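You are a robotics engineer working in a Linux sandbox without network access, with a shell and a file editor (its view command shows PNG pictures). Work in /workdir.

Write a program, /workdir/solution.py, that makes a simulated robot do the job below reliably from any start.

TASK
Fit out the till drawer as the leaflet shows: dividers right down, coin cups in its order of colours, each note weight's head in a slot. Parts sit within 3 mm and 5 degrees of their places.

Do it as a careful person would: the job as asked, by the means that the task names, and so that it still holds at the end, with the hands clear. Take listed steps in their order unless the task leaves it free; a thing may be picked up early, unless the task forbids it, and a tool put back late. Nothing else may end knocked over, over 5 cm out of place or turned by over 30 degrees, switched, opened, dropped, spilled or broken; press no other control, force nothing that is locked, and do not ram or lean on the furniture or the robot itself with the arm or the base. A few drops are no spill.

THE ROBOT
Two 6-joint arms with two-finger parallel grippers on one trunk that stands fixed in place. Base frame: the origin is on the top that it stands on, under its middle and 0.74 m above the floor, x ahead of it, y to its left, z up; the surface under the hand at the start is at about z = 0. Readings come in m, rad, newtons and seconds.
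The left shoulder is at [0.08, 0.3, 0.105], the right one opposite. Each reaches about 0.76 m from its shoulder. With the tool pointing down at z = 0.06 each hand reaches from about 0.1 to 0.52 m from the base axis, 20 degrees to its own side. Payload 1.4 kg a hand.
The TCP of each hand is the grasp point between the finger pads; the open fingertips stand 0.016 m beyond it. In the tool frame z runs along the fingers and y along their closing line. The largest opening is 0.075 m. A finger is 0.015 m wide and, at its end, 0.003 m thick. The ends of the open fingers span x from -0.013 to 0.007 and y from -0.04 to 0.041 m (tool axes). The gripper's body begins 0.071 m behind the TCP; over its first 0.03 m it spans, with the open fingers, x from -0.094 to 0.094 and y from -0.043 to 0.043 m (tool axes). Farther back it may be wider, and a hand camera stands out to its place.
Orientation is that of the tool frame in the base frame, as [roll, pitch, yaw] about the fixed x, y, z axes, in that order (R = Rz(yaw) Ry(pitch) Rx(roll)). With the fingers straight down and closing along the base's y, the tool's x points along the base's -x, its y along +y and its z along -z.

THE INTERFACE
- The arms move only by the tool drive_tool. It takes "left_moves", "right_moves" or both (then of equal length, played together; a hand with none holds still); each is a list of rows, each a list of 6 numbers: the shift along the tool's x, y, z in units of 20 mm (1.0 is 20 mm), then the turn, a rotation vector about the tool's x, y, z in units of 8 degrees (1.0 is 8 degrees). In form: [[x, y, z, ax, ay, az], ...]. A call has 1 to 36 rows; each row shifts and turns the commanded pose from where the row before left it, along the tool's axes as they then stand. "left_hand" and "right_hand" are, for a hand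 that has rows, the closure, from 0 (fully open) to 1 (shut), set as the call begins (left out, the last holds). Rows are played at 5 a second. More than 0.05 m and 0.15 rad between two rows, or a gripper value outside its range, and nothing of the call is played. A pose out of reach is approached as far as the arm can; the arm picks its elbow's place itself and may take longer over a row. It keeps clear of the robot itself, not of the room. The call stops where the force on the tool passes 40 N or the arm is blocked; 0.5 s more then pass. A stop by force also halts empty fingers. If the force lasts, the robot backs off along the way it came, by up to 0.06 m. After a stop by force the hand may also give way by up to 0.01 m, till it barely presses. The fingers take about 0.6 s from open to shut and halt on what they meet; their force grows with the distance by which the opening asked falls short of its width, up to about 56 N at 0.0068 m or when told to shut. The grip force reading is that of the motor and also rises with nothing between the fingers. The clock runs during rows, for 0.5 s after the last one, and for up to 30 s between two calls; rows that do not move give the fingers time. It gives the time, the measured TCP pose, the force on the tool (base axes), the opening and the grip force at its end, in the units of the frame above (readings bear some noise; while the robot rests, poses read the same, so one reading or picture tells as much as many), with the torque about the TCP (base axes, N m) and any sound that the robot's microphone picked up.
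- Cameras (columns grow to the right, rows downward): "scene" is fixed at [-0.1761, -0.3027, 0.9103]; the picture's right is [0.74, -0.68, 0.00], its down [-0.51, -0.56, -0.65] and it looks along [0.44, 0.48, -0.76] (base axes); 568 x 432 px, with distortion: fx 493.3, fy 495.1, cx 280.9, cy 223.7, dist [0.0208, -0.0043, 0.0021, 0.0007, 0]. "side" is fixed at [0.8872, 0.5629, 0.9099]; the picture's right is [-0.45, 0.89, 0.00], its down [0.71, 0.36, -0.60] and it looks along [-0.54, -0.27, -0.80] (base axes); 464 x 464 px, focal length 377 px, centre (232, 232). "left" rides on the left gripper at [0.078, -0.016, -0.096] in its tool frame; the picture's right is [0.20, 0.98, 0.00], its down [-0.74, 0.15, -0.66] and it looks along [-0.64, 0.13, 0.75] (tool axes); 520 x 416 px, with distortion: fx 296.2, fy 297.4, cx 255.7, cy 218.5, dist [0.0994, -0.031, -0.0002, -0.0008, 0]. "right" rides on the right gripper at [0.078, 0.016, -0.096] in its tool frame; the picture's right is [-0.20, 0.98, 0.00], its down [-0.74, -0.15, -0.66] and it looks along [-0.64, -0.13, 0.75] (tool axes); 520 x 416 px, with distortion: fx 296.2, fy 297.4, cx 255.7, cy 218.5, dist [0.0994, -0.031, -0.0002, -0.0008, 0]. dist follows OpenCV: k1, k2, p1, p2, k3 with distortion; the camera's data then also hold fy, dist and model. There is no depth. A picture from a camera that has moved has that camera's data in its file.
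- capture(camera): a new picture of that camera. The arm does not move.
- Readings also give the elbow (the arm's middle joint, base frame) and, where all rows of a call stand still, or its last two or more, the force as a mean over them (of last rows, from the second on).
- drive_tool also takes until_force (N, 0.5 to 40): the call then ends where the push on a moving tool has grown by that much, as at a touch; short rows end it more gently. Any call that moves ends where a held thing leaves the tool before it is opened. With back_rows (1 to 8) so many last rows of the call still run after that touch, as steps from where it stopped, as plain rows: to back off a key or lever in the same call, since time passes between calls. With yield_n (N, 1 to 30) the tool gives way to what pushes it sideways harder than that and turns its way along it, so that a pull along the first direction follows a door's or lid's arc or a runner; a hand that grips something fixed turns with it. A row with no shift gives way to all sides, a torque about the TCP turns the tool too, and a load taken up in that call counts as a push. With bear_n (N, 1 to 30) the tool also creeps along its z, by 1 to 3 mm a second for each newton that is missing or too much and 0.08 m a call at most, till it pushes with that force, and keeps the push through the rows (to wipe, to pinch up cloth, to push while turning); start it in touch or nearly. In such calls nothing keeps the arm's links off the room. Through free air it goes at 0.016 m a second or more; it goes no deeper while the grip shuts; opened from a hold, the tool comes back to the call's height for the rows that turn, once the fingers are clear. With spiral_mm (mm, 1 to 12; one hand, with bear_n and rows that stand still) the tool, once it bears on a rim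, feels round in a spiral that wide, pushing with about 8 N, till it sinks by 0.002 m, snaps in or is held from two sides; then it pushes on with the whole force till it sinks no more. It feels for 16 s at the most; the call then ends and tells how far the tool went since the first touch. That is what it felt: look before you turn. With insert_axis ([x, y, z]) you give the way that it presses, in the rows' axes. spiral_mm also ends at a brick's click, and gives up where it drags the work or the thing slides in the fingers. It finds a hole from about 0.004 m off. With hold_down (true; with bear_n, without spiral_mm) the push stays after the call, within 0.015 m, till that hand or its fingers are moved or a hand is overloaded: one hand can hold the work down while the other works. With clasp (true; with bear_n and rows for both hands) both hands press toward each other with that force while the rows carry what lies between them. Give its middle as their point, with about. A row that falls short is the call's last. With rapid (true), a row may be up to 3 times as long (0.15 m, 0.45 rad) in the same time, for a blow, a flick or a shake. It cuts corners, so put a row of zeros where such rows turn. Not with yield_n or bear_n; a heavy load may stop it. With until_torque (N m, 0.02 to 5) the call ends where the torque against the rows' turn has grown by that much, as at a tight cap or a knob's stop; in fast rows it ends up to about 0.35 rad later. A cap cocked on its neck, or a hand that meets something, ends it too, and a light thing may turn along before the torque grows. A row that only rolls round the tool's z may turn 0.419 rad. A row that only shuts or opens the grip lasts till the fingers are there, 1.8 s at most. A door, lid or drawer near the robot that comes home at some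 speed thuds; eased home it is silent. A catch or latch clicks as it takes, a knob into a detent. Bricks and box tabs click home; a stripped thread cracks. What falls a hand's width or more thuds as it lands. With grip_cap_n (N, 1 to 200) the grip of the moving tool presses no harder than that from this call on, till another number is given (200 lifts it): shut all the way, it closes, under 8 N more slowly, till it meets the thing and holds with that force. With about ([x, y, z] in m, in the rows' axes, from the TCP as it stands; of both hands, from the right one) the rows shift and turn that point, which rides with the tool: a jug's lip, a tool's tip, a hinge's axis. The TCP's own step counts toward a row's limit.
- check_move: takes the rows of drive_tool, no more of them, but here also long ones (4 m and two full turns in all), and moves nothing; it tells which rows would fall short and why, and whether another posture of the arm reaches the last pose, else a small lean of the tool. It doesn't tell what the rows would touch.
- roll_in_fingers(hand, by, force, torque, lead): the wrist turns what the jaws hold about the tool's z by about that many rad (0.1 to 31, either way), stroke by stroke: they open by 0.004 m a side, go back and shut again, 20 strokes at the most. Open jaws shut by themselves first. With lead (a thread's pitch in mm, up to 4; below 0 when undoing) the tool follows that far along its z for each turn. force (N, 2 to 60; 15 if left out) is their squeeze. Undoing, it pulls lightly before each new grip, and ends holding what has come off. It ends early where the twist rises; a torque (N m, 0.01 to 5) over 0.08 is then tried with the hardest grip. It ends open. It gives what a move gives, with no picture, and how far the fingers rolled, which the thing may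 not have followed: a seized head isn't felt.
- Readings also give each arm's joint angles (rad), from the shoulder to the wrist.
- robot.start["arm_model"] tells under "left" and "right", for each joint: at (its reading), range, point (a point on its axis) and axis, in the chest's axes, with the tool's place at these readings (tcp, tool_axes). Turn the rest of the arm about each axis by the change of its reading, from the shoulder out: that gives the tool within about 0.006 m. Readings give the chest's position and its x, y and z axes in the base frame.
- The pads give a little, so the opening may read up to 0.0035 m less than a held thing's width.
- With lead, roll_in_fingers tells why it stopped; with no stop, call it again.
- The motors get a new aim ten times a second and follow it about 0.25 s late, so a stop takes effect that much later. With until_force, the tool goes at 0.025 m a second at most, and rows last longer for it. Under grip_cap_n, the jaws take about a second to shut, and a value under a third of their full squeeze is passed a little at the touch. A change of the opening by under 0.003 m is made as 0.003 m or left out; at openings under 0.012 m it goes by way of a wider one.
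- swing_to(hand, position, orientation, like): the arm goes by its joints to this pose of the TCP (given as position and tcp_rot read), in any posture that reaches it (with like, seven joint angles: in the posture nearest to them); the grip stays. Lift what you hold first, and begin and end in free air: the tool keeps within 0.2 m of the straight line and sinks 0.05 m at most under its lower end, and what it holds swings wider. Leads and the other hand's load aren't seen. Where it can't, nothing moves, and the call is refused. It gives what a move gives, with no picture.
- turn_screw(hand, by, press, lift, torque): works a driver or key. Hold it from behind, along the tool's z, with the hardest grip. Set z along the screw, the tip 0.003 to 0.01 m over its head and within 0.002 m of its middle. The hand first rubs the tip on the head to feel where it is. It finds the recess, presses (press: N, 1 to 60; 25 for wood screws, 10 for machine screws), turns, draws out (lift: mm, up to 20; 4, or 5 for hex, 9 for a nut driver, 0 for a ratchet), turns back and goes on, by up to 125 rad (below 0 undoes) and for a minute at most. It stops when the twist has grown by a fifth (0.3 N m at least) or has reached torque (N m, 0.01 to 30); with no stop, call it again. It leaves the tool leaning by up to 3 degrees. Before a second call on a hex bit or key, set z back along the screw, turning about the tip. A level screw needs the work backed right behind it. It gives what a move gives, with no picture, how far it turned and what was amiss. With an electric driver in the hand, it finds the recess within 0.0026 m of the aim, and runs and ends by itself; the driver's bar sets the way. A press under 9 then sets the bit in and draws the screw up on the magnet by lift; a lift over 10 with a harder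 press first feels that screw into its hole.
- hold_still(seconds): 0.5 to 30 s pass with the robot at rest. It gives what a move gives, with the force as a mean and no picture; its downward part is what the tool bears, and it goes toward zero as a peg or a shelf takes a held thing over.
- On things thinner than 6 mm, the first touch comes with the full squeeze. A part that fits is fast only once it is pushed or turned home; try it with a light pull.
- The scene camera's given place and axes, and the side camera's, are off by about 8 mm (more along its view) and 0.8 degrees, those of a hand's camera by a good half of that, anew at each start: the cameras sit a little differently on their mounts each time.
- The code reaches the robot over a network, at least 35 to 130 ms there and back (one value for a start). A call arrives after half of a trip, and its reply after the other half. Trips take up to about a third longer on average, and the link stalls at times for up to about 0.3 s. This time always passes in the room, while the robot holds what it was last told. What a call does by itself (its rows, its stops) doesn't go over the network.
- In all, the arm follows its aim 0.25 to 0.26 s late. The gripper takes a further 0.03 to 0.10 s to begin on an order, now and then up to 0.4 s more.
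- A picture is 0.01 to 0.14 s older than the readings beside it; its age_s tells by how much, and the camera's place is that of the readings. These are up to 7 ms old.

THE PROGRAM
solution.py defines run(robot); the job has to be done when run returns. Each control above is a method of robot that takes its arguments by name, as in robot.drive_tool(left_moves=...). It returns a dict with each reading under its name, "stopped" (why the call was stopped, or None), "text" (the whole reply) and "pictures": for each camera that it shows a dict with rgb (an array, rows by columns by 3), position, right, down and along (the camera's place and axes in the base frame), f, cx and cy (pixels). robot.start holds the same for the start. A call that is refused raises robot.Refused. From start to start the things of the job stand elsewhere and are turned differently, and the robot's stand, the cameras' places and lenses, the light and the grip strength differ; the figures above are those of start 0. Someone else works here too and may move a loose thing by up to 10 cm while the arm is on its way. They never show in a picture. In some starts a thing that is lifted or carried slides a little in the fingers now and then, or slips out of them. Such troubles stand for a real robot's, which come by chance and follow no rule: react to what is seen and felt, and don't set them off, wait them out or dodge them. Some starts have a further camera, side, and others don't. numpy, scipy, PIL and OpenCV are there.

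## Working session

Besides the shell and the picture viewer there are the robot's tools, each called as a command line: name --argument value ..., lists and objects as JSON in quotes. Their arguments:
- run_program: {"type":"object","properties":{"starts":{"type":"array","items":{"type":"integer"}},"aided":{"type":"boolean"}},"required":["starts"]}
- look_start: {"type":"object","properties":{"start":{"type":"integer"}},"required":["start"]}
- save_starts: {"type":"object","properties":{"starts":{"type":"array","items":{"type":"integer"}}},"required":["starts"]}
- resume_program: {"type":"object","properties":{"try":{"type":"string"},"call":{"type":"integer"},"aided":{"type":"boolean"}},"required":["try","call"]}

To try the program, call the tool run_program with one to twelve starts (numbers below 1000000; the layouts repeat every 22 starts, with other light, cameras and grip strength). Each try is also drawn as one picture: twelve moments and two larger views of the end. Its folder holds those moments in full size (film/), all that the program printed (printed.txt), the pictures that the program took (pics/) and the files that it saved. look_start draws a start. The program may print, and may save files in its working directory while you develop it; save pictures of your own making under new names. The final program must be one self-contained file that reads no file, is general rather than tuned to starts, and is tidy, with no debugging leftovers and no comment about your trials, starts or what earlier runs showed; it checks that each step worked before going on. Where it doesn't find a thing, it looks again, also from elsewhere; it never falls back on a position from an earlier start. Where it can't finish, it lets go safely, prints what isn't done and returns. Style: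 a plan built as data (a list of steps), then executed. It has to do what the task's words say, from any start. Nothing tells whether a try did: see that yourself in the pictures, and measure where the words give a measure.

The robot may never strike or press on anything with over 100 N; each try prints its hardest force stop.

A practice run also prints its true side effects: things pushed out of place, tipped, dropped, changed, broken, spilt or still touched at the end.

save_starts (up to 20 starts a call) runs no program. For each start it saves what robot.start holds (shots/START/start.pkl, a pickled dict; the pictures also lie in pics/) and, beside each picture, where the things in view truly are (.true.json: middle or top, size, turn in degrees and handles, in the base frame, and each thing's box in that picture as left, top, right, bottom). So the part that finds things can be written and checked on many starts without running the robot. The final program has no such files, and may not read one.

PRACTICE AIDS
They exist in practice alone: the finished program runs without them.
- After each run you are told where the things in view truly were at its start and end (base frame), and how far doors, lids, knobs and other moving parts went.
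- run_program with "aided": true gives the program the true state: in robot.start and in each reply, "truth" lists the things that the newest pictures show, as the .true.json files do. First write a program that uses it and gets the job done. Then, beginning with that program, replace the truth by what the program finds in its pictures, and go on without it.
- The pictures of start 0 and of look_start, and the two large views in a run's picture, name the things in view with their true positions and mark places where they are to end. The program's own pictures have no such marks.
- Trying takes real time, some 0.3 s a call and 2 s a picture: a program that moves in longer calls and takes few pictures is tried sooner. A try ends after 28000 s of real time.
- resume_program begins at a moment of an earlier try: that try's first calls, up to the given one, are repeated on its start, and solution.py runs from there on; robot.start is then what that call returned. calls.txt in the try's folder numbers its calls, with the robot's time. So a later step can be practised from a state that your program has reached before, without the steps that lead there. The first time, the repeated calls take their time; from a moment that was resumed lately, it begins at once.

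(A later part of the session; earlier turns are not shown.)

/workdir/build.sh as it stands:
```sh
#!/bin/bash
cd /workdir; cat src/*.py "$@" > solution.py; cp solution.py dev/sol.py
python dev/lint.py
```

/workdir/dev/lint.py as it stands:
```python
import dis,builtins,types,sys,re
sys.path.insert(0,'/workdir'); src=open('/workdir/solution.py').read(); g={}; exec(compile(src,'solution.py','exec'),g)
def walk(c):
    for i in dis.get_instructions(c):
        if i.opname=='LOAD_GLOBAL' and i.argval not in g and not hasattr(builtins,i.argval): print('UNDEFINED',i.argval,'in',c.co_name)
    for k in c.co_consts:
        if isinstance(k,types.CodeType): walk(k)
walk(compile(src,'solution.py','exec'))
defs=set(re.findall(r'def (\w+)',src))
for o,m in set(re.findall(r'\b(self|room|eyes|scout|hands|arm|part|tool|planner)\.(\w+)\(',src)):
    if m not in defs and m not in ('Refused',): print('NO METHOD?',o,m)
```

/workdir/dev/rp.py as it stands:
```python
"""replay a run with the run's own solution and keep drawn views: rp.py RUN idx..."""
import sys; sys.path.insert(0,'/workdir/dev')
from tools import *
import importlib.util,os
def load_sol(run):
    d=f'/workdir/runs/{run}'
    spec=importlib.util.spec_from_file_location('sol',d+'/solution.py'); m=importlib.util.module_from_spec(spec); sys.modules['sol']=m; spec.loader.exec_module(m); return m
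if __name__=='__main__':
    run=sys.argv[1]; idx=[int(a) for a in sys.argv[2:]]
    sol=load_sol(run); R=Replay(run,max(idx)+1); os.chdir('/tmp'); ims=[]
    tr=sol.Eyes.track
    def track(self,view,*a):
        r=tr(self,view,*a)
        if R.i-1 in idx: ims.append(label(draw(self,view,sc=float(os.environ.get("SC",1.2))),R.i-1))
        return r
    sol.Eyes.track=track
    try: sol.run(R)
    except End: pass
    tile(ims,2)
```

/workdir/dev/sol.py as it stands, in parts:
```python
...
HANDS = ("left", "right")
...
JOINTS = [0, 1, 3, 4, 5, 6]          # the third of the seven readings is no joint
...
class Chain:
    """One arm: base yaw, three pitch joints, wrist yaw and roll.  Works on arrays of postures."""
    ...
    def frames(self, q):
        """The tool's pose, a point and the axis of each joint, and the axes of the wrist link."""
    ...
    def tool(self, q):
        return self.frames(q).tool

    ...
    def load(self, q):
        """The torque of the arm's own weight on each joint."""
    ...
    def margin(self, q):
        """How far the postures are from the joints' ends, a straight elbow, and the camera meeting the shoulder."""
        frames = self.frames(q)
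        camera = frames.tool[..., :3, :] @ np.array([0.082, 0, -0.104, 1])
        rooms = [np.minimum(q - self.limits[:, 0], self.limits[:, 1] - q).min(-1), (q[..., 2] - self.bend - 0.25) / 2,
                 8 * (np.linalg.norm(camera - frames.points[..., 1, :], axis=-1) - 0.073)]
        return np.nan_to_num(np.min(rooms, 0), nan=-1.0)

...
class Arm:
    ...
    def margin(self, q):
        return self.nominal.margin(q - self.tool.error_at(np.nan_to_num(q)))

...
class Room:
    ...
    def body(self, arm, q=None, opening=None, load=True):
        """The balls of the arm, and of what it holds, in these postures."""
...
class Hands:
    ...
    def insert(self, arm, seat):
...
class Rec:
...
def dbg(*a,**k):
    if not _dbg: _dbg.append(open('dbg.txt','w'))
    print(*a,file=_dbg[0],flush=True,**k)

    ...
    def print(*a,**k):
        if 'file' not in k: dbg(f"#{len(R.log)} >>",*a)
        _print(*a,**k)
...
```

```bash
cd /workdir; grep -v "^#[0-9]* \(hov\|go\|\[\)" runs/027_start88/dbg.txt | cut -c1-170 | head -n 24; grep -v "^#[0-9]* \(hov\|go\|\[\)" runs/026_start88/dbg.txt | cut -c1-170 | head -n 14; cat dev/state.py dev/fromstate.py; sed -n 140,158p runs/026_start88/calls.txt | cut -c1-200
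```

```text
#56 locate drawer -> #60 [355.8 311.1 -0.2][0.0 -0.1 -95.3]
#60 locate rack -> #63 [332.0 662.9 -0.0][0.0 0.0 -81.4]
#63 PICK long divider left cost 2.7 final True spot [-22.0 0.0 33.0] lean -32 t=117
   at grip [0.2 -0.1 2.1][0.1 0.2 -0.0] l68 opening 5.3
#94 up [5.2 0.0 79.3][5.6 1.9 62.6] r0 h1,1,-1,-0 F-3 T63/79 E0,1,0,0 d74 l61 d76 l78
#135 LEFT [1.1 -0.2 -0.4][-0.3 -0.2 0.1] T0/0 E0,0,-1,0 d75 l63 d77 l80
#137 PICK short divider left cost 0.9 final True spot [0.0 0.0 33.0] lean -16 t=309
   at grip [-0.6 -0.3 -0.2][-0.1 0.3 0.1] s79 opening 5.3
#176 LEFT [-0.7 0.3 -0.7][-0.2 -0.2 -0.1] T0/0 E0,0,-1,0 d79 s81 d74 s65
#178 PICK short divider left cost 1.0 final True spot [0.0 0.0 33.0] lean -16 t=436
   at grip [1.2 0.2 -0.9][0.1 0.5 -0.3] s80 opening 5.3
#215 LEFT [0.1 0.2 -1.1][-0.1 -0.1 -0.1] T0/0 E-1,2,-1,-1 d76 s79 d75 s56 | d76 s80 d75 s56
#217 PICK short divider left cost 1.5 final True spot [0.0 0.0 33.0] lean -24 t=578
   at grip [2.6 0.8 1.4][-0.1 0.2 -0.3] s84 opening 5.3
#262 LEFT [-0.2 0.3 -0.6][-0.1 -0.1 -0.1] T0/0 E0,0,-1,0 d75 s79 d79 s57 | d74 s80 d81 s57
#262 locate yellow cup -> #267 [176.9 -2.1 0.2][0.0 -0.0 -16.8]
#269 PICK yellow cup left cost 0.8 final True spot [0.0 0.0 29.0] lean -8 t=747
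   at grip [-0.0 -0.5 0.4][-0.0 0.2 -0.2] y71 opening 3.2
#303 LEFT [-0.1 0.6 0.0][-0.1 0.3 -0.0] T0/0 E0,-1,0,0 d67 y75 d62 y84
#303 locate white cup -> #309 [311.2 47.4 0.0][-0.1 -0.1 8.3]
#309 PICK white cup left cost 0.9 final True spot [0.0 0.0 29.0] lean -8 t=860
   at grip [0.1 -0.3 0.8][0.0 0.1 0.1] w68 opening 3.2
#338 LEFT [-0.6 0.7 -0.3][-0.3 0.3 -0.1] T0/0 E0,0,-1,0 d66 w83 d74 w71
#338 locate blue cup -> #344 [186.1 -119.5 0.1][-0.0 -0.0 -144.2]
#55 locate drawer -> #58 [356.2 311.1 0.0][-0.0 0.0 -95.3]
#58 locate rack -> #61 [332.2 663.1 -0.0][0.0 -0.0 -81.4]
#61 PICK long divider left cost 2.7 final True spot [-22.0 0.0 33.0] lean -32 t=238
   at grip [-1.4 -0.7 -2.4][0.3 0.3 -0.1] l68 opening 5.3
#100 LEFT [-0.3 -0.2 -0.4][-0.2 -0.2 0.0] T0/0 E0,0,-1,0 d76 l62 d70 l78
#100 PICK short divider left cost 0.9 final True spot [0.0 0.0 33.0] lean -16 t=424
   at grip [0.7 -0.3 -0.1][0.0 0.4 -0.1] s78 opening 5.3
#141 LEFT [0.7 0.6 -1.2][-0.2 -0.2 -0.1] T0/0 E-1,1,-2,-1 d79 s80 d73 s56 | d80 s79 d73 s55
#141 PICK short divider left cost 1.1 final True spot [0.0 0.0 33.0] lean -16 t=678
   at grip [-0.1 -1.5 -0.9][0.1 0.1 -0.1] s77 opening 5.3
#155 >> the short dividers: the short divider slipped out of the left hand; trying again
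#155 locate short divider #480 >> Not done: the short dividers, the coin cups, the note weights (the short divider was not found).
"""state.py RUN upto: replays a run and pickles the beliefs (poses, arm errors) at that call"""
import sys; sys.path.insert(0,'/workdir/dev')
from rp import *
run=sys.argv[1]; sol=load_sol(run); R=Replay(run,int(sys.argv[2])); os.chdir('/tmp'); keep=[]
F0=sol._Fitter
def mk(r): F=F0(r); keep.append(F); return F
sol._Fitter=mk; sol.Rec.save=lambda s:None
try: sol.run(R)
except End: pass
room=keep[0].room
pickle.dump(dict(start=R.start,parts=[(p.pose if p.known else None, p.parent is room.drawer) for p in room.parts],
  arms={h:(a.tool.errors,a.tool.read,a.tool.mount.local,a.camera.local,a.opening) for h,a in room.arms.items()}),open(f'/workdir/dev/state_{run}_{sys.argv[2]}.pkl','wb'))
import resource; print('maxrss MB',resource.getrusage(0).ru_maxrss/1024)
import sys; sys.path.insert(0,'/workdir/dev')
from tools import *
import sol; from sol import *
def restore(name):
    S=pickle.load(open(f'/workdir/dev/state_{name}.pkl','rb'))
    class Rb: start=S['start']; Refused=Exception
    F=sol._Fitter(Rb()); room=F.room; room.surveyed=True
    for p,(T,ind) in zip(room.parts,S['parts']):
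        if T is None: p.forget(); continue
        p.put(T,sigmas_of(1,1))
        if ind: p.attach(room.drawer)
    for h,(e,r,m,c,o) in S['arms'].items():
        a=room.arms[h]; a.tool.mount.local=m; a.tool.moved_to(r); a.tool.errors=e; a.tool.correct(np.zeros(18)); a.camera.local=c; a.opening=o
    return F
140 300.4 s capture
141 300.6 s capture
142 302.7 s swing_to
143 309.5 s drive_tool
144 310.5 s swing_to
145 314.3 s drive_tool
146 314.4 s capture
147 318.5 s drive_tool
148 318.6 s capture
149 322.7 s drive_tool
150 322.8 s capture
151 326.1 s drive_tool
152 327.9 s drive_tool
153 332.3 s drive_tool
154 333.3 s swing_to
155 335.8 s drive_tool
156 336.9 s swing_to
157 342.9 s drive_tool
158 343.0 s capture
```

```bash
cd /workdir; ./build.sh dev/rec.py dev/inst.py dev/fault.py; mkdir -p dev/src_028; cp src/* dev/src_028/
```

```text
(no output)
```

run_program --starts '[5,10,13,16]' --aided true

```text
start 5: the program ran to its end; ended at 1756 s after 823 calls; force stops 0; side effects: none; picture: runs/028_start5/film.png
truly, at the start (base frame, m): till drawer middle [0.301, 0.051, 0.033], turned -94.0 degrees; long divider middle [0.3, 0.47, 0.029], turned 24.0 degrees; short divider middle [0.321, 0.425, 0.029], turned 24.0 degrees; short divider middle [0.341, 0.379, 0.029], turned 24.0 degrees; short divider middle [0.361, 0.333, 0.029], turned 24.0 degrees; coin cup middle [0.362, -0.372, 0.019], turned -15.0 degrees; coin cup middle [0.179, -0.231, 0.019], turned 137.0 degrees; coin cup middle [0.231, -0.394, 0.019], turned 57.0 degrees; coin cup middle [0.283, -0.204, 0.019], turned -86.0 degrees; note weight middle [0.536, -0.183, 0.021], turned -95.0 degrees; note weight middle [0.431, -0.248, 0.021], turned 99.0 degrees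; note weight middle [0.497, -0.31, 0.021], turned -97.0 degrees; note weight middle [0.546, -0.431, 0.021], turned -41.0 degrees; divider rack middle [0.331, 0.402, 0.009], turned -66.0 degrees; till drawer leaflet middle [0.624, 0.078, 0.133], turned -93.0 degrees
truly, at the end (base frame, m): till drawer middle [0.301, 0.051, 0.033], turned -94.0 degrees; long divider middle [0.272, 0.053, 0.031], turned -94.0 degrees; short divider middle [0.309, -0.034, 0.031], turned -4.0 degrees; short divider middle [0.32, 0.133, 0.031], turned -4.0 degrees; short divider middle [0.314, 0.049, 0.031], turned -4.0 degrees; coin cup middle [0.245, 0.18, 0.027], turned 86.0 degrees; coin cup middle [0.238, 0.097, 0.027], turned -94.0 degrees; coin cup middle [0.234, 0.013, 0.027], turned 86.0 degrees; coin cup middle [0.227, -0.071, 0.027], turned -94.0 degrees; note weight middle [0.52, -0.155, 0.007], turned 94.0 degrees; note weight middle [0.388, 0.087, 0.029], turned -93.0 degrees; note weight middle [0.377, -0.08, 0.029], turned -95.0 degrees; note weight middle [0.383, 0.002, 0.029], turned -93.0 degrees; divider rack middle [0.331, 0.402, 0.009], turned -66.0 degrees
the short dividers: the short divider slipped out of the left hand; trying again
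the short dividers: no hand can make the next move; trying again
the coin cups: the blue cup slipped out of the right hand; trying again
the note weights: the note weight slipped out of the right hand; trying again
the note weights: the note weight is not where it was; trying again
the note weights: no hand can make the next move; trying again
the note weights: the note weight is not where it was; trying again
the note weights: no hand can make the next move; trying again
the note weights: the note weight is not where it was; trying again
the note weights: no hand can make the next move; trying again
the note weights: no hand can make the next move; trying again
Not done: the note weights (too many tries failed).

start 10: the program ran to its end; ended at 2233 s after 1041 calls; force stops 0; side effects: none; picture: runs/028_start10/film.png
truly, at the start (base frame, m): till drawer middle [0.332, 0.326, 0.033], turned -7.0 degrees; long divider middle [0.27, 0.685, 0.029], turned 1.0 degrees; short divider middle [0.271, 0.635, 0.029], turned 1.0 degrees; short divider middle [0.271, 0.585, 0.029], turned 1.0 degrees; short divider middle [0.272, 0.535, 0.029], turned 1.0 degrees; coin cup middle [0.463, -0.12, 0.019], turned -133.0 degrees; coin cup middle [0.18, 0.003, 0.019], turned -83.0 degrees; coin cup middle [0.351, -0.135, 0.019], turned 161.0 degrees; coin cup middle [0.295, 0.033, 0.019], turned -16.0 degrees; note weight middle [0.493, 0.062, 0.021], turned -59.0 degrees; note weight middle [0.437, 0.13, 0.021], turned -91.0 degrees; note weight middle [0.454, -0.034, 0.021], turned -83.0 degrees; note weight middle [0.598, -0.128, 0.021], turned 74.0 degrees; till drawer leaflet middle [0.669, 0.253, 0.133], turned -94.0 degrees; divider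 rack middle [0.271, 0.61, 0.009], turned -89.0 degrees
truly, at the end (base frame, m): till drawer middle [0.332, 0.326, 0.033], turned -7.0 degrees; long divider middle [0.328, 0.297, 0.031], turned -7.0 degrees; short divider middle [0.249, 0.349, 0.031], turned 83.0 degrees; short divider middle [0.416, 0.33, 0.031], turned 83.0 degrees; short divider middle [0.333, 0.339, 0.031], turned 83.0 degrees; coin cup middle [0.198, 0.274, 0.027], turned -7.0 degrees; coin cup middle [0.283, 0.266, 0.027], turned 173.0 degrees; coin cup middle [0.365, 0.256, 0.027], turned 173.0 degrees; coin cup middle [0.449, 0.246, 0.027], turned -7.0 degrees; note weight middle [0.383, 0.405, 0.029], turned -6.0 degrees; note weight middle [0.299, 0.415, 0.029], turned -7.0 degrees; note weight middle [0.216, 0.424, 0.029], turned -6.0 degrees; note weight middle [0.466, 0.396, 0.029], turned -7.0 degrees; divider rack middle [0.271, 0.609, 0.009], turned -89.0 degrees
the short dividers: the short divider slipped out of the left hand; trying again
the coin cups: the white cup slipped out of the left hand; trying again
the coin cups: the red cup cannot be fitted with this grip; trying again
the note weights: the note weight cannot be fitted with this grip; trying again
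the note weights: the note weight slipped out of the left hand; trying again
the note weights: the note weight did not go in; trying again
The drawer is fitted out.

start 13: the program ran to its end; ended at 1207 s after 588 calls; force stops 0; side effects: none; picture: runs/028_start13/film.png
truly, at the start (base frame, m): till drawer middle [0.328, 0.165, 0.033], turned -91.0 degrees; long divider middle [0.358, 0.561, 0.029], turned -4.0 degrees; short divider middle [0.354, 0.511, 0.029], turned -4.0 degrees; short divider middle [0.351, 0.461, 0.029], turned -4.0 degrees; short divider middle [0.347, 0.411, 0.029], turned -4.0 degrees; coin cup middle [0.281, -0.276, 0.019], turned 36.0 degrees; coin cup middle [0.107, -0.147, 0.019], turned -116.0 degrees; coin cup middle [0.166, -0.271, 0.019], turned -63.0 degrees; coin cup middle [0.28, -0.085, 0.019], turned -151.0 degrees; note weight middle [0.434, -0.092, 0.021], turned -81.0 degrees; note weight middle [0.321, -0.176, 0.021], turned -78.0 degrees; note weight middle [0.543, -0.184, 0.021], turned 127.0 degrees; note weight middle [0.379, -0.293, 0.021], turned -6.0 degrees; divider rack middle [0.353, 0.486, 0.009], turned -94.0 degrees; till drawer leaflet middle [0.626, 0.117, 0.133], turned -87.0 degrees
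truly, at the end (base frame, m): till drawer middle [0.328, 0.165, 0.033], turned -91.0 degrees; long divider middle [0.298, 0.165, 0.031], turned -91.0 degrees; short divider middle [0.341, 0.081, 0.031], turned -1.0 degrees; short divider middle [0.341, 0.165, 0.031], turned -1.0 degrees; short divider middle [0.342, 0.249, 0.031], turned 0.0 degrees; coin cup middle [0.264, 0.291, 0.027], turned 90.0 degrees; coin cup middle [0.263, 0.208, 0.027], turned -90.0 degrees; coin cup middle [0.166, -0.271, 0.019], turned -63.0 degrees; coin cup middle [0.26, 0.04, 0.027], turned -91.0 degrees; note weight middle [0.434, -0.092, 0.021], turned -81.0 degrees; note weight middle [0.321, -0.176, 0.021], turned -78.0 degrees; note weight middle [0.543, -0.184, 0.021], turned 127.0 degrees; note weight middle [0.379, -0.293, 0.021], turned -6.0 degrees; divider rack middle [0.353, 0.486, 0.009], turned -94.0 degrees
the short dividers: the short divider slipped out of the left hand; trying again
the coin cups: the fingers did not get the blue cup; trying again
the coin cups: the fingers did not get the blue cup; trying again
the coin cups: the fingers did not get the blue cup; trying again
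the coin cups: the fingers did not get the blue cup; trying again
the coin cups: the fingers did not get the blue cup; trying again
the coin cups: the fingers did not get the blue cup; trying again
the coin cups: the fingers did not get the blue cup; trying again
the coin cups: the fingers did not get the blue cup; trying again
Not done: the coin cups, the note weights (too many tries failed).

start 16: the program ran to its end; ended at 1249 s after 567 calls; force stops 0; side effects: none; picture: runs/028_start16/film.png
truly, at the start (base frame, m): till drawer middle [0.33, 0.299, 0.033], turned -2.0 degrees; long divider middle [0.291, 0.656, 0.029], turned 8.0 degrees; short divider middle [0.298, 0.607, 0.029], turned 8.0 degrees; short divider middle [0.305, 0.557, 0.029], turned 8.0 degrees; short divider middle [0.312, 0.508, 0.029], turned 8.0 degrees; coin cup middle [0.359, -0.122, 0.019], turned 27.0 degrees; coin cup middle [0.222, 0.023, 0.019], turned 87.0 degrees; coin cup middle [0.165, -0.102, 0.019], turned 24.0 degrees; coin cup middle [0.36, 0.087, 0.019], turned -99.0 degrees; note weight middle [0.527, 0.064, 0.021], turned -92.0 degrees; note weight middle [0.518, 0.014, 0.021], turned -80.0 degrees; note weight middle [0.524, -0.046, 0.021], turned -86.0 degrees; note weight middle [0.479, -0.146, 0.021], turned 86.0 degrees; till drawer leaflet middle [0.649, 0.303, 0.133], turned -89.0 degrees; divider rack middle [0.301, 0.582, 0.009], turned -82.0 degrees
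truly, at the end (base frame, m): till drawer middle [0.33, 0.299, 0.033], turned -2.0 degrees; long divider middle [0.329, 0.269, 0.031], turned -2.0 degrees; short divider middle [0.338, 0.533, 0.021], turned 21.0 degrees; short divider middle [0.246, 0.314, 0.031], turned 88.0 degrees; short divider middle [0.33, 0.312, 0.031], turned 89.0 degrees; coin cup middle [0.359, -0.122, 0.019], turned 27.0 degrees; coin cup middle [0.222, 0.023, 0.019], turned 87.0 degrees; coin cup middle [0.165, -0.102, 0.019], turned 24.0 degrees; coin cup middle [0.36, 0.087, 0.019], turned -99.0 degrees; note weight middle [0.527, 0.064, 0.021], turned -92.0 degrees; note weight middle [0.518, 0.014, 0.021], turned -80.0 degrees; note weight middle [0.524, -0.046, 0.021], turned -86.0 degrees; note weight middle [0.479, -0.146, 0.021], turned 86.0 degrees; divider rack middle [0.302, 0.581, 0.009], turned -82.0 degrees
the short dividers: the short divider slipped out of the left hand; trying again
Not done: the short dividers, the coin cups, the note weights (the short divider was not found).
```

```bash
cd /workdir; cat > dev/ev.sh <<'EOF'
#!/bin/bash
# events around troubles: ev.sh RUN [lines after]
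grep -v "^#[0-9]* \(hov\|go[0-9]\|\[\)" /workdir/runs/$1/dbg.txt | cut -c1-165 | grep -A${2:-6} -B1 "FAULT\|>>"
EOF
chmod +x dev/ev.sh; for s in 5 13 16; do echo == $s; dev/ev.sh 028_start$s 4; done
```

```text
== 5
   at grip [1.0 0.0 0.4][-0.0 0.0 -0.0] s75 opening 0.0
#152 FAULT drop short divider row 15/21 [341.7 102.6 86.1][0.5 0.4 -0.5]
#152 >> the short dividers: the short divider slipped out of the left hand; trying again
#152 locate short divider -> #240 [356.8 109.8 0.0][-0.0 0.0 3.0]
#240 PICK short divider left cost 1.0 final True spot [0.0 0.0 33.0] lean -16 t=575
   at grip [1.9 0.9 0.7][-0.3 0.2 0.2] s68 opening 5.0
#278 LEFT [-0.9 -0.0 -0.6][-0.3 -0.2 -0.2] T0/0 E-1,-1,-1,0 d78 s77 d63 s58 | d78 s78 d64 s59
#278 >> the short dividers: no hand can make the next move; trying again
#278 locate short divider -> #295 [358.4 139.9 60.9][92.0 1.2 4.4]
#295 PICK short divider left cost 6.1 final False spot [-15.0 0.0 23.0] lean -16 t=760
   at grip [-0.2 0.3 5.3][-0.0 -0.2 -0.2] s69 opening 45.0
#305 HAND OVER at [301.6 -60.2 192.8][41.3 -40.5 12.7]
--
   at grip [1.9 -0.0 -0.5][-0.0 0.4 0.0] b63 opening 0.0
#411 FAULT drop blue cup row 14/26 [318.4 -153.4 90.6][-0.1 0.0 -104.7]
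#411 >> the coin cups: the blue cup slipped out of the right hand; trying again
#411 locate blue cup -> #417 [323.6 -195.1 -1.0][-0.4 -1.2 -107.8]
#417 PICK blue cup right cost 1.2 final True spot [0.0 5.0 29.0] lean -16 t=1145
   at grip [0.7 1.8 -0.5][0.1 -0.1 -0.1] b45 | b46 opening 3.2
#451 LEFT [-0.2 -0.1 -0.2][0.2 0.2 0.1] T0/0 E-1,-2,0,0 d66 b62 d77 b69
--
   at grip [1.2 0.0 0.9][0.1 0.0 0.2] n57 | n60 opening 0.0
#649 FAULT drop note weight row 2/15 [509.4 -165.2 113.2][1.4 -4.2 -95.1]
#649 >> the note weights: the note weight slipped out of the right hand; trying again
#649 locate note weight -> #655 [524.6 -172.2 3.9][-67.9 -73.3 -65.1]
#655 locate note weight -> #658 [430.9 -249.2 0.1][0.0 0.0 98.6]
#658 PICK note weight right cost 1.6 final True spot [0.0 0.0 32.0] lean -24 t=1759
#664 >> the note weights: the note weight is not where it was; trying again
#664 locate note weight -> #667 [430.9 -249.2 0.0][0.1 -0.0 98.6]
#667 locate note weight -> #670 [545.4 -433.7 0.2][0.1 -0.0 -41.1]
#670 PICK note weight right cost 2.2 final True spot [0.0 0.0 32.0] lean -32 t=1782
   at grip [-2.3 0.7 -0.4][-0.3 0.3 0.2] n45 | n48 opening 12.0
--
#756 LEFT [0.2 -0.1 -0.1][-0.2 1.1 0.5] T0/0 E1,0,0,0 d72 n39 d84 n55 | d72 n39 d85 n55
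#756 >> the note weights: no hand can make the next move; trying again
#756 locate note weight -> #766 [520.1 -181.7 14.2][-56.2 -50.7 -63.4]
#766 PICK note weight right cost 5.3 final False spot [0.0 -35.0 2.5] lean -24 t=2015
#772 >> the note weights: the note weight is not where it was; trying again
#772 locate note weight -> #778 [520.5 -173.2 1.9][-45.9 -52.9 -82.6]
#778 >> the note weights: no hand can make the next move; trying again
#778 locate note weight -> #791 [520.4 -178.2 11.7][-70.1 -74.6 -61.2]
#791 PICK note weight right cost 5.7 final False spot [0.0 -35.0 2.5] lean -32 t=2071
#797 >> the note weights: the note weight is not where it was; trying again
#797 locate note weight -> #803 [521.0 -173.7 5.7][-67.7 -73.2 -65.2]
#803 >> the note weights: no hand can make the next move; trying again
#803 locate note weight -> #821 [521.0 -174.4 -2.1][-39.4 -51.8 -82.4]
#821 >> the note weights: no hand can make the next move; trying again
#821 >> Not done: the note weights (too many tries failed).
== 13
   at grip [-0.0 0.0 -0.4][-0.0 0.1 -0.0] s80 opening 0.0
#212 FAULT drop short divider row 10/24 [407.5 289.5 81.5][0.0 3.8 -2.6]
#212 >> the short dividers: the short divider slipped out of the left hand; trying again
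#212 locate short divider -> #221 [405.8 327.5 59.0][86.3 -1.0 2.5]
#221 PICK short divider left cost 8.7 final False spot [105.0 0.0 23.0] lean -24 t=636
   at grip [2.9 1.9 3.2][-0.1 0.5 -0.4] s77 opening 44.9
#229 HAND OVER at [334.5 71.6 226.1][45.5 -27.7 36.2]
--
#478 STOP None time: 1017.8 left_position: [0.2655, 0.4498, 0.2951] left_tcp_rot: [-2.733, -0.375, -0.565] left_ft_force: [0.6, -0.4, -3.0] left_ft_torque: [0.07, 0.
#481 >> the coin cups: the fingers did not get the blue cup; trying again
#481 locate blue cup -> #484 [166.9 -272.7 -0.3][-0.0 0.0 -63.1]
#484 PICK blue cup right cost 9.1 final False spot [6.0 0.0 24.0] lean 24 t=1417
#488 STOP None time: 1032.6 left_position: [0.2655, 0.4498, 0.2952] left_tcp_rot: [-2.733, -0.375, -0.565] left_ft_force: [1.4, -0.5, -2.0] left_ft_torque: [0.09, 0.
#491 STOP None time: 1034.2 left_position: [0.2655, 0.4498, 0.2952] left_tcp_rot: [-2.733, -0.375, -0.565] left_ft_force: [1.0, -1.1, -1.9] left_ft_torque: [0.11, 0.
   at grip [20.4 0.3 -45.8][-0.9 0.8 -0.2] b89 opening 0.0
#496 >> the coin cups: the fingers did not get the blue cup; trying again
#496 locate blue cup -> #499 [166.9 -272.8 -0.3][-0.0 -0.0 -63.1]
#499 PICK blue cup right cost 9.8 final False spot [6.0 0.0 24.0] lean 24 t=1433
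#503 STOP stopped in row 12 (right hand): the arm was blocked (arm near the robot's body); the commanded pose is now the measured one time: 1054.0 left_position: [0.
#506 STOP None time: 1055.6 left_position: [0.2657, 0.4497, 0.295] left_tcp_rot: [-2.735, -0.375, -0.565] left_ft_force: [0.1, -0.5, -0.1] left_ft_torque: [0.01, -0.
   at grip [17.1 -0.3 -38.5][-0.7 0.9 0.3] b89 opening 0.0
#511 >> the coin cups: the fingers did not get the blue cup; trying again
#511 locate blue cup -> #514 [166.9 -272.7 -0.3][-0.0 -0.0 -63.0]
#514 PICK blue cup right cost 10.4 final False spot [6.0 0.0 24.0] lean 24 t=1453
#518 STOP None time: 1086.0 left_position: [0.2657, 0.4497, 0.295] left_tcp_rot: [-2.735, -0.375, -0.565] left_ft_force: [0.6, -0.3, -0.3] left_ft_torque: [0.0, -0.0
#521 STOP None time: 1087.6 left_position: [0.2657, 0.4497, 0.295] left_tcp_rot: [-2.735, -0.375, -0.565] left_ft_force: [-0.1, -0.1, 0.6] left_ft_torque: [0.0, 0.0,
   at grip [19.7 1.5 -46.1][-1.1 0.9 -0.1] b89 opening 0.0
#526 >> the coin cups: the fingers did not get the blue cup; trying again
#526 locate blue cup -> #529 [166.9 -272.7 -0.3][-0.0 0.0 -63.1]
#529 PICK blue cup right cost 10.8 final False spot [6.0 0.0 24.0] lean 24 t=1476
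#533 STOP None time: 1114.7 left_position: [0.2657, 0.4497, 0.295] left_tcp_rot: [-2.735, -0.375, -0.565] left_ft_force: [-0.2, 0.6, 0.5] left_ft_torque: [0.0, -0.02
#536 STOP None time: 1116.3 left_position: [0.2657, 0.4497, 0.295] left_tcp_rot: [-2.735, -0.375, -0.565] left_ft_force: [0.4, 0.3, -0.1] left_ft_torque: [0.02, 0.0,
   at grip [20.0 0.7 -46.5][-1.2 0.8 -0.1] b89 opening 0.0
#541 >> the coin cups: the fingers did not get the blue cup; trying again
#541 locate blue cup -> #544 [166.8 -272.7 -0.3][-0.0 0.0 -63.1]
#544 PICK blue cup right cost 13.2 final False spot [6.0 0.0 24.0] lean 24 t=1494
#548 STOP None time: 1134.8 left_position: [0.2657, 0.4497, 0.295] left_tcp_rot: [-2.735, -0.375, -0.565] left_ft_force: [0.6, -0.2, -0.8] left_ft_torque: [-0.01, -0
#551 STOP None time: 1136.4 left_position: [0.2657, 0.4497, 0.295] left_tcp_rot: [-2.735, -0.375, -0.565] left_ft_force: [0.9, 0.3, 0.4] left_ft_torque: [-0.03, 0.0,
   at grip [19.9 0.6 -46.5][-1.2 0.8 -0.2] b89 opening 0.0
#556 >> the coin cups: the fingers did not get the blue cup; trying again
#556 locate blue cup -> #559 [166.8 -272.7 -0.3][-0.0 0.0 -63.1]
#559 PICK blue cup right cost 12.0 final False spot [6.0 0.0 24.0] lean 24 t=1514
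#563 STOP None time: 1163.7 left_position: [0.2657, 0.4497, 0.295] left_tcp_rot: [-2.735, -0.375, -0.565] left_ft_force: [-0.2, 0.1, -0.9] left_ft_torque: [0.02, 0.0
#566 STOP None time: 1165.4 left_position: [0.2657, 0.4497, 0.295] left_tcp_rot: [-2.735, -0.375, -0.565] left_ft_force: [-0.1, 0.2, -0.1] left_ft_torque: [-0.03, 0.
   at grip [20.8 0.6 -48.6][-1.2 0.6 -0.2] b89 opening 0.0
#571 >> the coin cups: the fingers did not get the blue cup; trying again
#571 locate blue cup -> #574 [166.8 -272.7 -0.3][-0.0 0.0 -63.1]
#574 PICK blue cup right cost 10.9 final False spot [6.0 0.0 24.0] lean 24 t=1535
#578 STOP None time: 1191.8 left_position: [0.2657, 0.4497, 0.295] left_tcp_rot: [-2.735, -0.375, -0.565] left_ft_force: [0.3, -0.6, 0.0] left_ft_torque: [0.0, 0.02,
#581 STOP None time: 1193.5 left_position: [0.2657, 0.4497, 0.295] left_tcp_rot: [-2.735, -0.375, -0.565] left_ft_force: [-0.4, -0.3, 0.9] left_ft_torque: [-0.01, -0
   at grip [19.6 0.8 -46.3][-1.4 0.8 -0.0] b89 opening 0.0
#586 >> the coin cups: the fingers did not get the blue cup; trying again
#586 >> Not done: the coin cups, the note weights (too many tries failed).
== 16
   at grip [0.6 0.0 -0.3][-0.0 0.4 0.0] s81 opening 0.0
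#200 FAULT drop short divider row 10/31 [359.4 482.1 83.6][-4.3 7.5 37.8]
#200 >> the short dividers: the short divider slipped out of the left hand; trying again
#200 locate short divider #565 >> Not done: the short dividers, the coin cups, the note weights (the short divider was not found).
```

```bash
cd /workdir; dev/ev.sh 028_start10 5; cat dev/rp.py
```

```text
   at grip [-0.3 0.0 0.9][0.0 0.2 0.0] s84 opening 0.0
#155 FAULT drop short divider row 8/28 [275.7 483.1 90.5][-0.9 2.8 28.2]
#155 >> the short dividers: the short divider slipped out of the left hand; trying again
#155 locate short divider -> #161 [303.1 532.4 18.8][-91.5 -7.2 4.0]
#161 PICK short divider left cost 12.2 final False spot [75.0 0.0 23.0] lean -16 t=470
   at grip [3.9 -0.8 4.6][0.6 -0.3 -0.1] s82 opening 45.1
#169 HAND OVER at [379.5 69.9 196.1][-124.4 -23.9 100.4]
#176 PICK short divider right cost 0.0 final False spot [15.0 0.0 33.0] lean 24 t=512
--
   at grip [1.4 0.0 1.6][-0.0 0.6 -0.0] w69 opening 0.0
#366 FAULT drop white cup row 5/33 [314.7 75.5 77.1][2.5 2.8 20.0]
#366 >> the coin cups: the white cup slipped out of the left hand; trying again
#366 locate white cup -> #372 [311.8 60.2 0.1][-0.2 -0.1 -169.5]
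#372 PICK white cup left cost 2.2 final True spot [0.0 -5.0 29.0] lean -8 t=1137
   at grip [1.3 -1.2 -0.4][0.1 0.0 0.2] w69 opening 3.3
#404 LEFT [0.4 0.1 -0.7][-0.5 -0.3 0.0] T0/0 E0,-1,-1,0 d84 w73 d74 w78
#404 locate red cup -> #410 [462.7 -123.3 -0.1][0.1 0.0 46.6]
--
   at grip [0.0 -1.6 0.6][0.6 0.4 -0.1] r62 opening 3.3
#422 >> the coin cups: the red cup cannot be fitted with this grip; trying again
   set down at [205.0 48.6 0.0][0.0 0.0 160.0]
#442 LEFT [205.5 48.3 0.1][-0.2 1.1 159.9] T-8/-8 E-1,-1,0,1 d63 r72 d49 r76 | d64 r72 d54 r76
#445 PICK red cup left cost 2.1 final True spot [0.0 -5.0 29.0] lean -8 t=1335
   at grip [2.1 -0.5 0.7][0.2 0.2 -0.2] r68 opening 3.3
#475 LEFT [1.0 0.7 -0.6][-0.1 0.0 -0.0] T0/0 E0,1,-1,0 d85 r68 d72 r67
--
#578 up [1.6 -0.2 80.0][1.1 2.1 63.4] r15 h1,-2,36,-3 F-4 T52/72 E1,0,-2,7 d60 n70 d61 n60 | d60 n70 d62 n61
#578 >> the note weights: the note weight cannot be fitted with this grip; trying again
   set down at [180.0 -1.9 0.0][0.0 0.0 0.0]
#601 LEFT [181.3 -1.7 0.2][-0.5 -0.2 -0.0] T-8/-8 E-4,-1,0,1 d72 n70 d71 n77
#603 PICK note weight left cost 1.3 final True spot [0.0 0.0 32.0] lean -8 t=1793
   at grip [0.4 -1.6 -1.3][-0.1 -0.4 0.0] n67 opening 12.1
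#642 LEFT [0.2 -0.6 -0.7][0.5 0.9 0.2] T0/0 E2,-1,-1,-1 d83 n52 d65 n32 | d83 n51 d65 n41
--
   at grip [-0.1 -0.0 0.8][-0.2 -0.1 -0.4] n59 | n61 opening 0.0
#708 FAULT drop note weight row 12/23 [512.7 234.1 82.6][-0.0 1.1 -37.7]
#708 >> the note weights: the note weight slipped out of the left hand; trying again
#708 locate note weight -> #783 [555.0 101.6 -0.1][0.0 0.0 -2.3]
#783 PICK note weight left cost 2.5 final True spot [0.0 0.0 32.0] lean -32 t=2191
   at grip [0.7 0.6 -0.7][-0.1 0.4 0.3] n59 | n62 opening 11.9
#819 LEFT [-0.8 0.6 0.5][0.6 1.0 0.7] T0/0 E1,1,0,1 d72 n60 d68 n46 | d72 n61 d68 n45
#819 locate note weight -> #824 [598.2 -131.8 0.3][0.0 0.0 73.8]
--
#974 up [-0.6 -0.3 60.9][-0.4 -0.3 59.7] r1 h-4,2,3,-5 F-3 T58/64 E2,0,1,-2 d69 n54 d72 n50 | d69 n55 d71 n54
#974 >> the note weights: the note weight did not go in; trying again
   set down at [230.0 47.4 0.0][0.0 0.0 -80.0]
#996 LEFT [230.3 47.3 -0.1][0.2 1.0 -79.6] T-8/-8 E-2,2,0,1 d90 n65 d77 n70
#998 PICK note weight left cost 1.5 final True spot [0.0 0.0 32.0] lean -24 t=2752
   at grip [0.5 -1.7 0.1][0.1 -0.1 0.1] n61 opening 11.9
#1036 LEFT [-0.6 1.5 -0.5][0.4 1.3 -0.1] T0/0 E1,-1,-1,0 d78 n53 d73 n49 | d78 n53 d73 n50
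#1036 >> The drawer is fitted out.
"""replay a run with the run's own solution and keep drawn views: rp.py RUN idx..."""
import sys; sys.path.insert(0,'/workdir/dev')
from tools import *
import importlib.util,os
def load_sol(run):
    d=f'/workdir/runs/{run}'
    spec=importlib.util.spec_from_file_location('sol',d+'/solution.py'); m=importlib.util.module_from_spec(spec); sys.modules['sol']=m; spec.loader.exec_module(m); return m
if __name__=='__main__':
    run=sys.argv[1]; idx=[int(a) for a in sys.argv[2:]]
    sol=load_sol(run); R=Replay(run,max(idx)+1); os.chdir('/tmp'); ims=[]
    tr=sol.Eyes.track
    def track(self,view,*a):
        r=tr(self,view,*a)
        if R.i-1 in idx: ims.append(label(draw(self,view,sc=float(os.environ.get("SC",1.2))),R.i-1))
        return r
    sol.Eyes.track=track
    try: sol.run(R)
    except End: pass
    tile(ims,2)
```

```bash
cd /workdir; export OMP_NUM_THREADS=1 OPENBLAS_NUM_THREADS=1; grep -n "blue cup" runs/028_start13/dbg.txt | head -n 5 | cut -c1-200; python - <<'EOF'
import sys,pickle; sys.path.insert(0,'dev')
from sol import *
st,log=pickle.load(open('runs/028_start13/log.pkl','rb'))
ch=Chain(st,'right'); print(ch.limits)
for i in list(range(470,480))+[487,490,502]:
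    e=log[i]; r=e['reply']
    if e['call']=='drive_tool':
        t=r['text']; q=np.array(r['right_joint angles'])[JOINTS]; fr=ch.frames(q); cam=fr.tool@[0.082,0,-0.104,1]
        print(i,np.round(q,2),np.round(r['right_position'],3),'margin',np.round(ch.margin(q),2),'cam',np.round(cam[:3],3),np.round(np.linalg.norm(cam[:3]-fr.points[1]),3),r['stopped'],[l for l in t.split('\n') if 'reach' in l or 'short' in l])
EOF
ls runs | grep -E "start(13|35|57|79)$"
```

```text
102:#464 locate blue cup -> #470 [167.1 -272.7 -0.3][-0.0 0.0 -63.0]
103:#470 PICK blue cup right cost 8.8 final False spot [6.0 0.0 24.0] lean 24 t=1397
106:#481 >> the coin cups: the fingers did not get the blue cup; trying again
107:#481 locate blue cup -> #484 [166.9 -272.7 -0.3][-0.0 0.0 -63.1]
108:#484 PICK blue cup right cost 9.1 final False spot [6.0 0.0 24.0] lean 24 t=1417
[[-2.58309  3.01942]
 [-1.53589  2.05949]
 [ 0.03491  3.05433]
 [-1.53589  1.53589]
 [ 0.03491  3.10669]
 [-2.05949  2.05949]]
471 [-0.43 -0.24  2.28  1.46  1.32  0.6 ] [ 0.168 -0.278  0.103] margin 0.07 cam [ 0.154 -0.251  0.232] 0.159 None []
473 [-0.44 -0.21  2.37  1.33  1.31  0.59] [ 0.168 -0.278  0.075] margin 0.2 cam [ 0.153 -0.252  0.204] 0.136 None []
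475 [-0.45 -0.21  2.37  1.34  1.31  0.59] [ 0.168 -0.277  0.076] margin 0.2 cam [ 0.153 -0.252  0.205] 0.137 None []
476 [-0.45 -0.21  2.37  1.34  1.31  0.59] [ 0.168 -0.277  0.076] margin 0.2 cam [ 0.153 -0.252  0.205] 0.137 None []
477 [-0.44 -0.24  2.24  1.5   1.31  0.59] [ 0.172 -0.279  0.113] margin 0.04 cam [ 0.157 -0.253  0.242] 0.167 None ['right hand out of reach, approached as far as the arm can: row 2 (row 2: joint 4 at its end (1 is at the shoulder); short by 0.006 m and 0.0 rad)']
479 [-0.45 -0.24  2.24  1.51  1.31  0.59] [ 0.169 -0.278  0.114] margin 0.03 cam [ 0.156 -0.253  0.244] 0.168 None []
487 [-0.45 -0.21  2.35  1.36  1.3   0.58] [ 0.169 -0.278  0.081] margin 0.17 cam [ 0.153 -0.253  0.21 ] 0.141 None ["right hand out of reach, approached as far as the arm can: row 8 (row 8: the arm would meet the robot's body; short by 0.003 m and 0.017 rad)"]
490 [-0.44 -0.21  2.35  1.36  1.3   0.58] [ 0.168 -0.278  0.081] margin 0.17 cam [ 0.153 -0.253  0.21 ] 0.141 None ["right hand out of reach, approached as far as the arm can: row 1 (row 1: the arm would meet the robot's body; short by 0.006 m and 0.017 rad)"]
502 [-0.45 -0.2   2.38  1.33  1.31  0.58] [ 0.168 -0.278  0.074] margin 0.21 cam [ 0.154 -0.253  0.203] 0.136 stopped in row 12 (right hand): the arm was blocked (arm near the robot's body); the commanded pose is now the measured one []
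025_start13
028_start13
```

View /workdir/runs/028_start13/film.png

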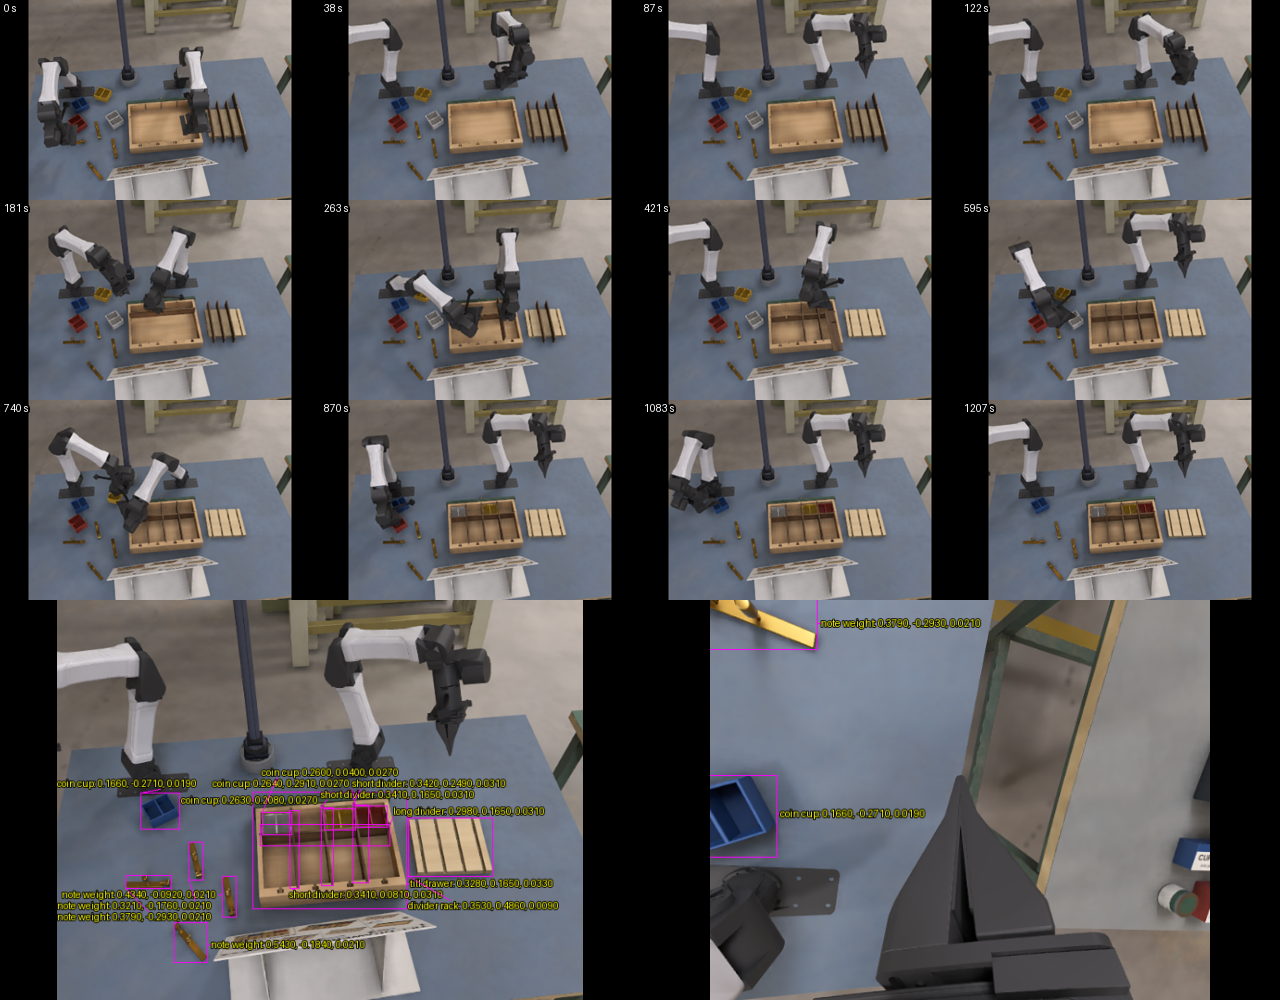

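```bash
cd /workdir; export OMP_NUM_THREADS=1 OPENBLAS_NUM_THREADS=1; grep -A3 "blue cup" runs/025_start13/dbg.txt | cut -c1-200 | head -n 24; cat runs/025_start13/printed.txt; cat > /tmp/body.py <<'EOF'
import sys,pickle,glob,re; sys.path.insert(0,'/workdir/dev')
from sol import *
out=[]
for f in sorted(glob.glob('/workdir/runs/02[3-8]*/log.pkl')):
    st,log=pickle.load(open(f,'rb')); ch={h:Chain(st,h) for h in HANDS}
    for i,e in enumerate(log):
        if e['call']!='drive_tool': continue
        r=e['reply']; h='left' if 'left_moves' in e['args'] else 'right'
        bad='body' in (r['stopped'] or '') or "robot's body" in r['text']
        out.append((f.split('/')[3],i,h,np.array(r[h+'_joint angles'])[JOINTS],r[h+'_opening'],bad))
        if bad: print(f.split('/')[3],i,h,np.round(out[-1][3],2),round(r[h+'_opening'],3))
pickle.dump((st,out),open('/tmp/body.pkl','wb'))
EOF
python /tmp/body.py
```

```text
the short dividers: the short divider did not go in; trying again
the short dividers: the short divider cannot be fitted with this grip; trying again
the short dividers: the short divider cannot be fitted with this grip; trying again
the short dividers: the short divider cannot be fitted with this grip; trying again
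the short dividers: the short divider did not go in; trying again
the short dividers: the short divider is not where it was; trying again
the short dividers: the short divider is not where it was; trying again
the short dividers: the short divider is not where it was; trying again
Not done: the short dividers, the coin cups, the note weights (too many tries failed).
026_start85 344 right [1.39 0.76 1.14 1.08 2.28 1.34] 0.003
028_start13 487 right [-0.45 -0.21  2.35  1.36  1.3   0.58] 0.074
028_start13 490 right [-0.44 -0.21  2.35  1.36  1.3   0.58] 0.074
028_start13 502 right [-0.45 -0.2   2.38  1.33  1.31  0.58] 0.075
028_start13 505 right [-0.45 -0.19  2.38  1.33  1.31  0.58] 0.075
028_start13 517 right [-0.45 -0.2   2.35  1.36  1.3   0.58] 0.075
028_start13 520 right [-0.45 -0.2   2.35  1.36  1.3   0.58] 0.075
028_start13 532 right [-0.45 -0.21  2.35  1.36  1.3   0.57] 0.074
028_start13 535 right [-0.45 -0.21  2.35  1.36  1.3   0.58] 0.074
028_start13 547 right [-0.45 -0.21  2.35  1.36  1.3   0.57] 0.075
028_start13 550 right [-0.45 -0.21  2.35  1.36  1.3   0.57] 0.075
028_start13 562 right [-0.45 -0.21  2.34  1.37  1.3   0.57] 0.075
028_start13 565 right [-0.45 -0.21  2.34  1.37  1.3   0.57] 0.075
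028_start13 577 right [-0.45 -0.21  2.35  1.36  1.3   0.57] 0.075
028_start13 580 right [-0.45 -0.21  2.35  1.36  1.3   0.57] 0.075
```

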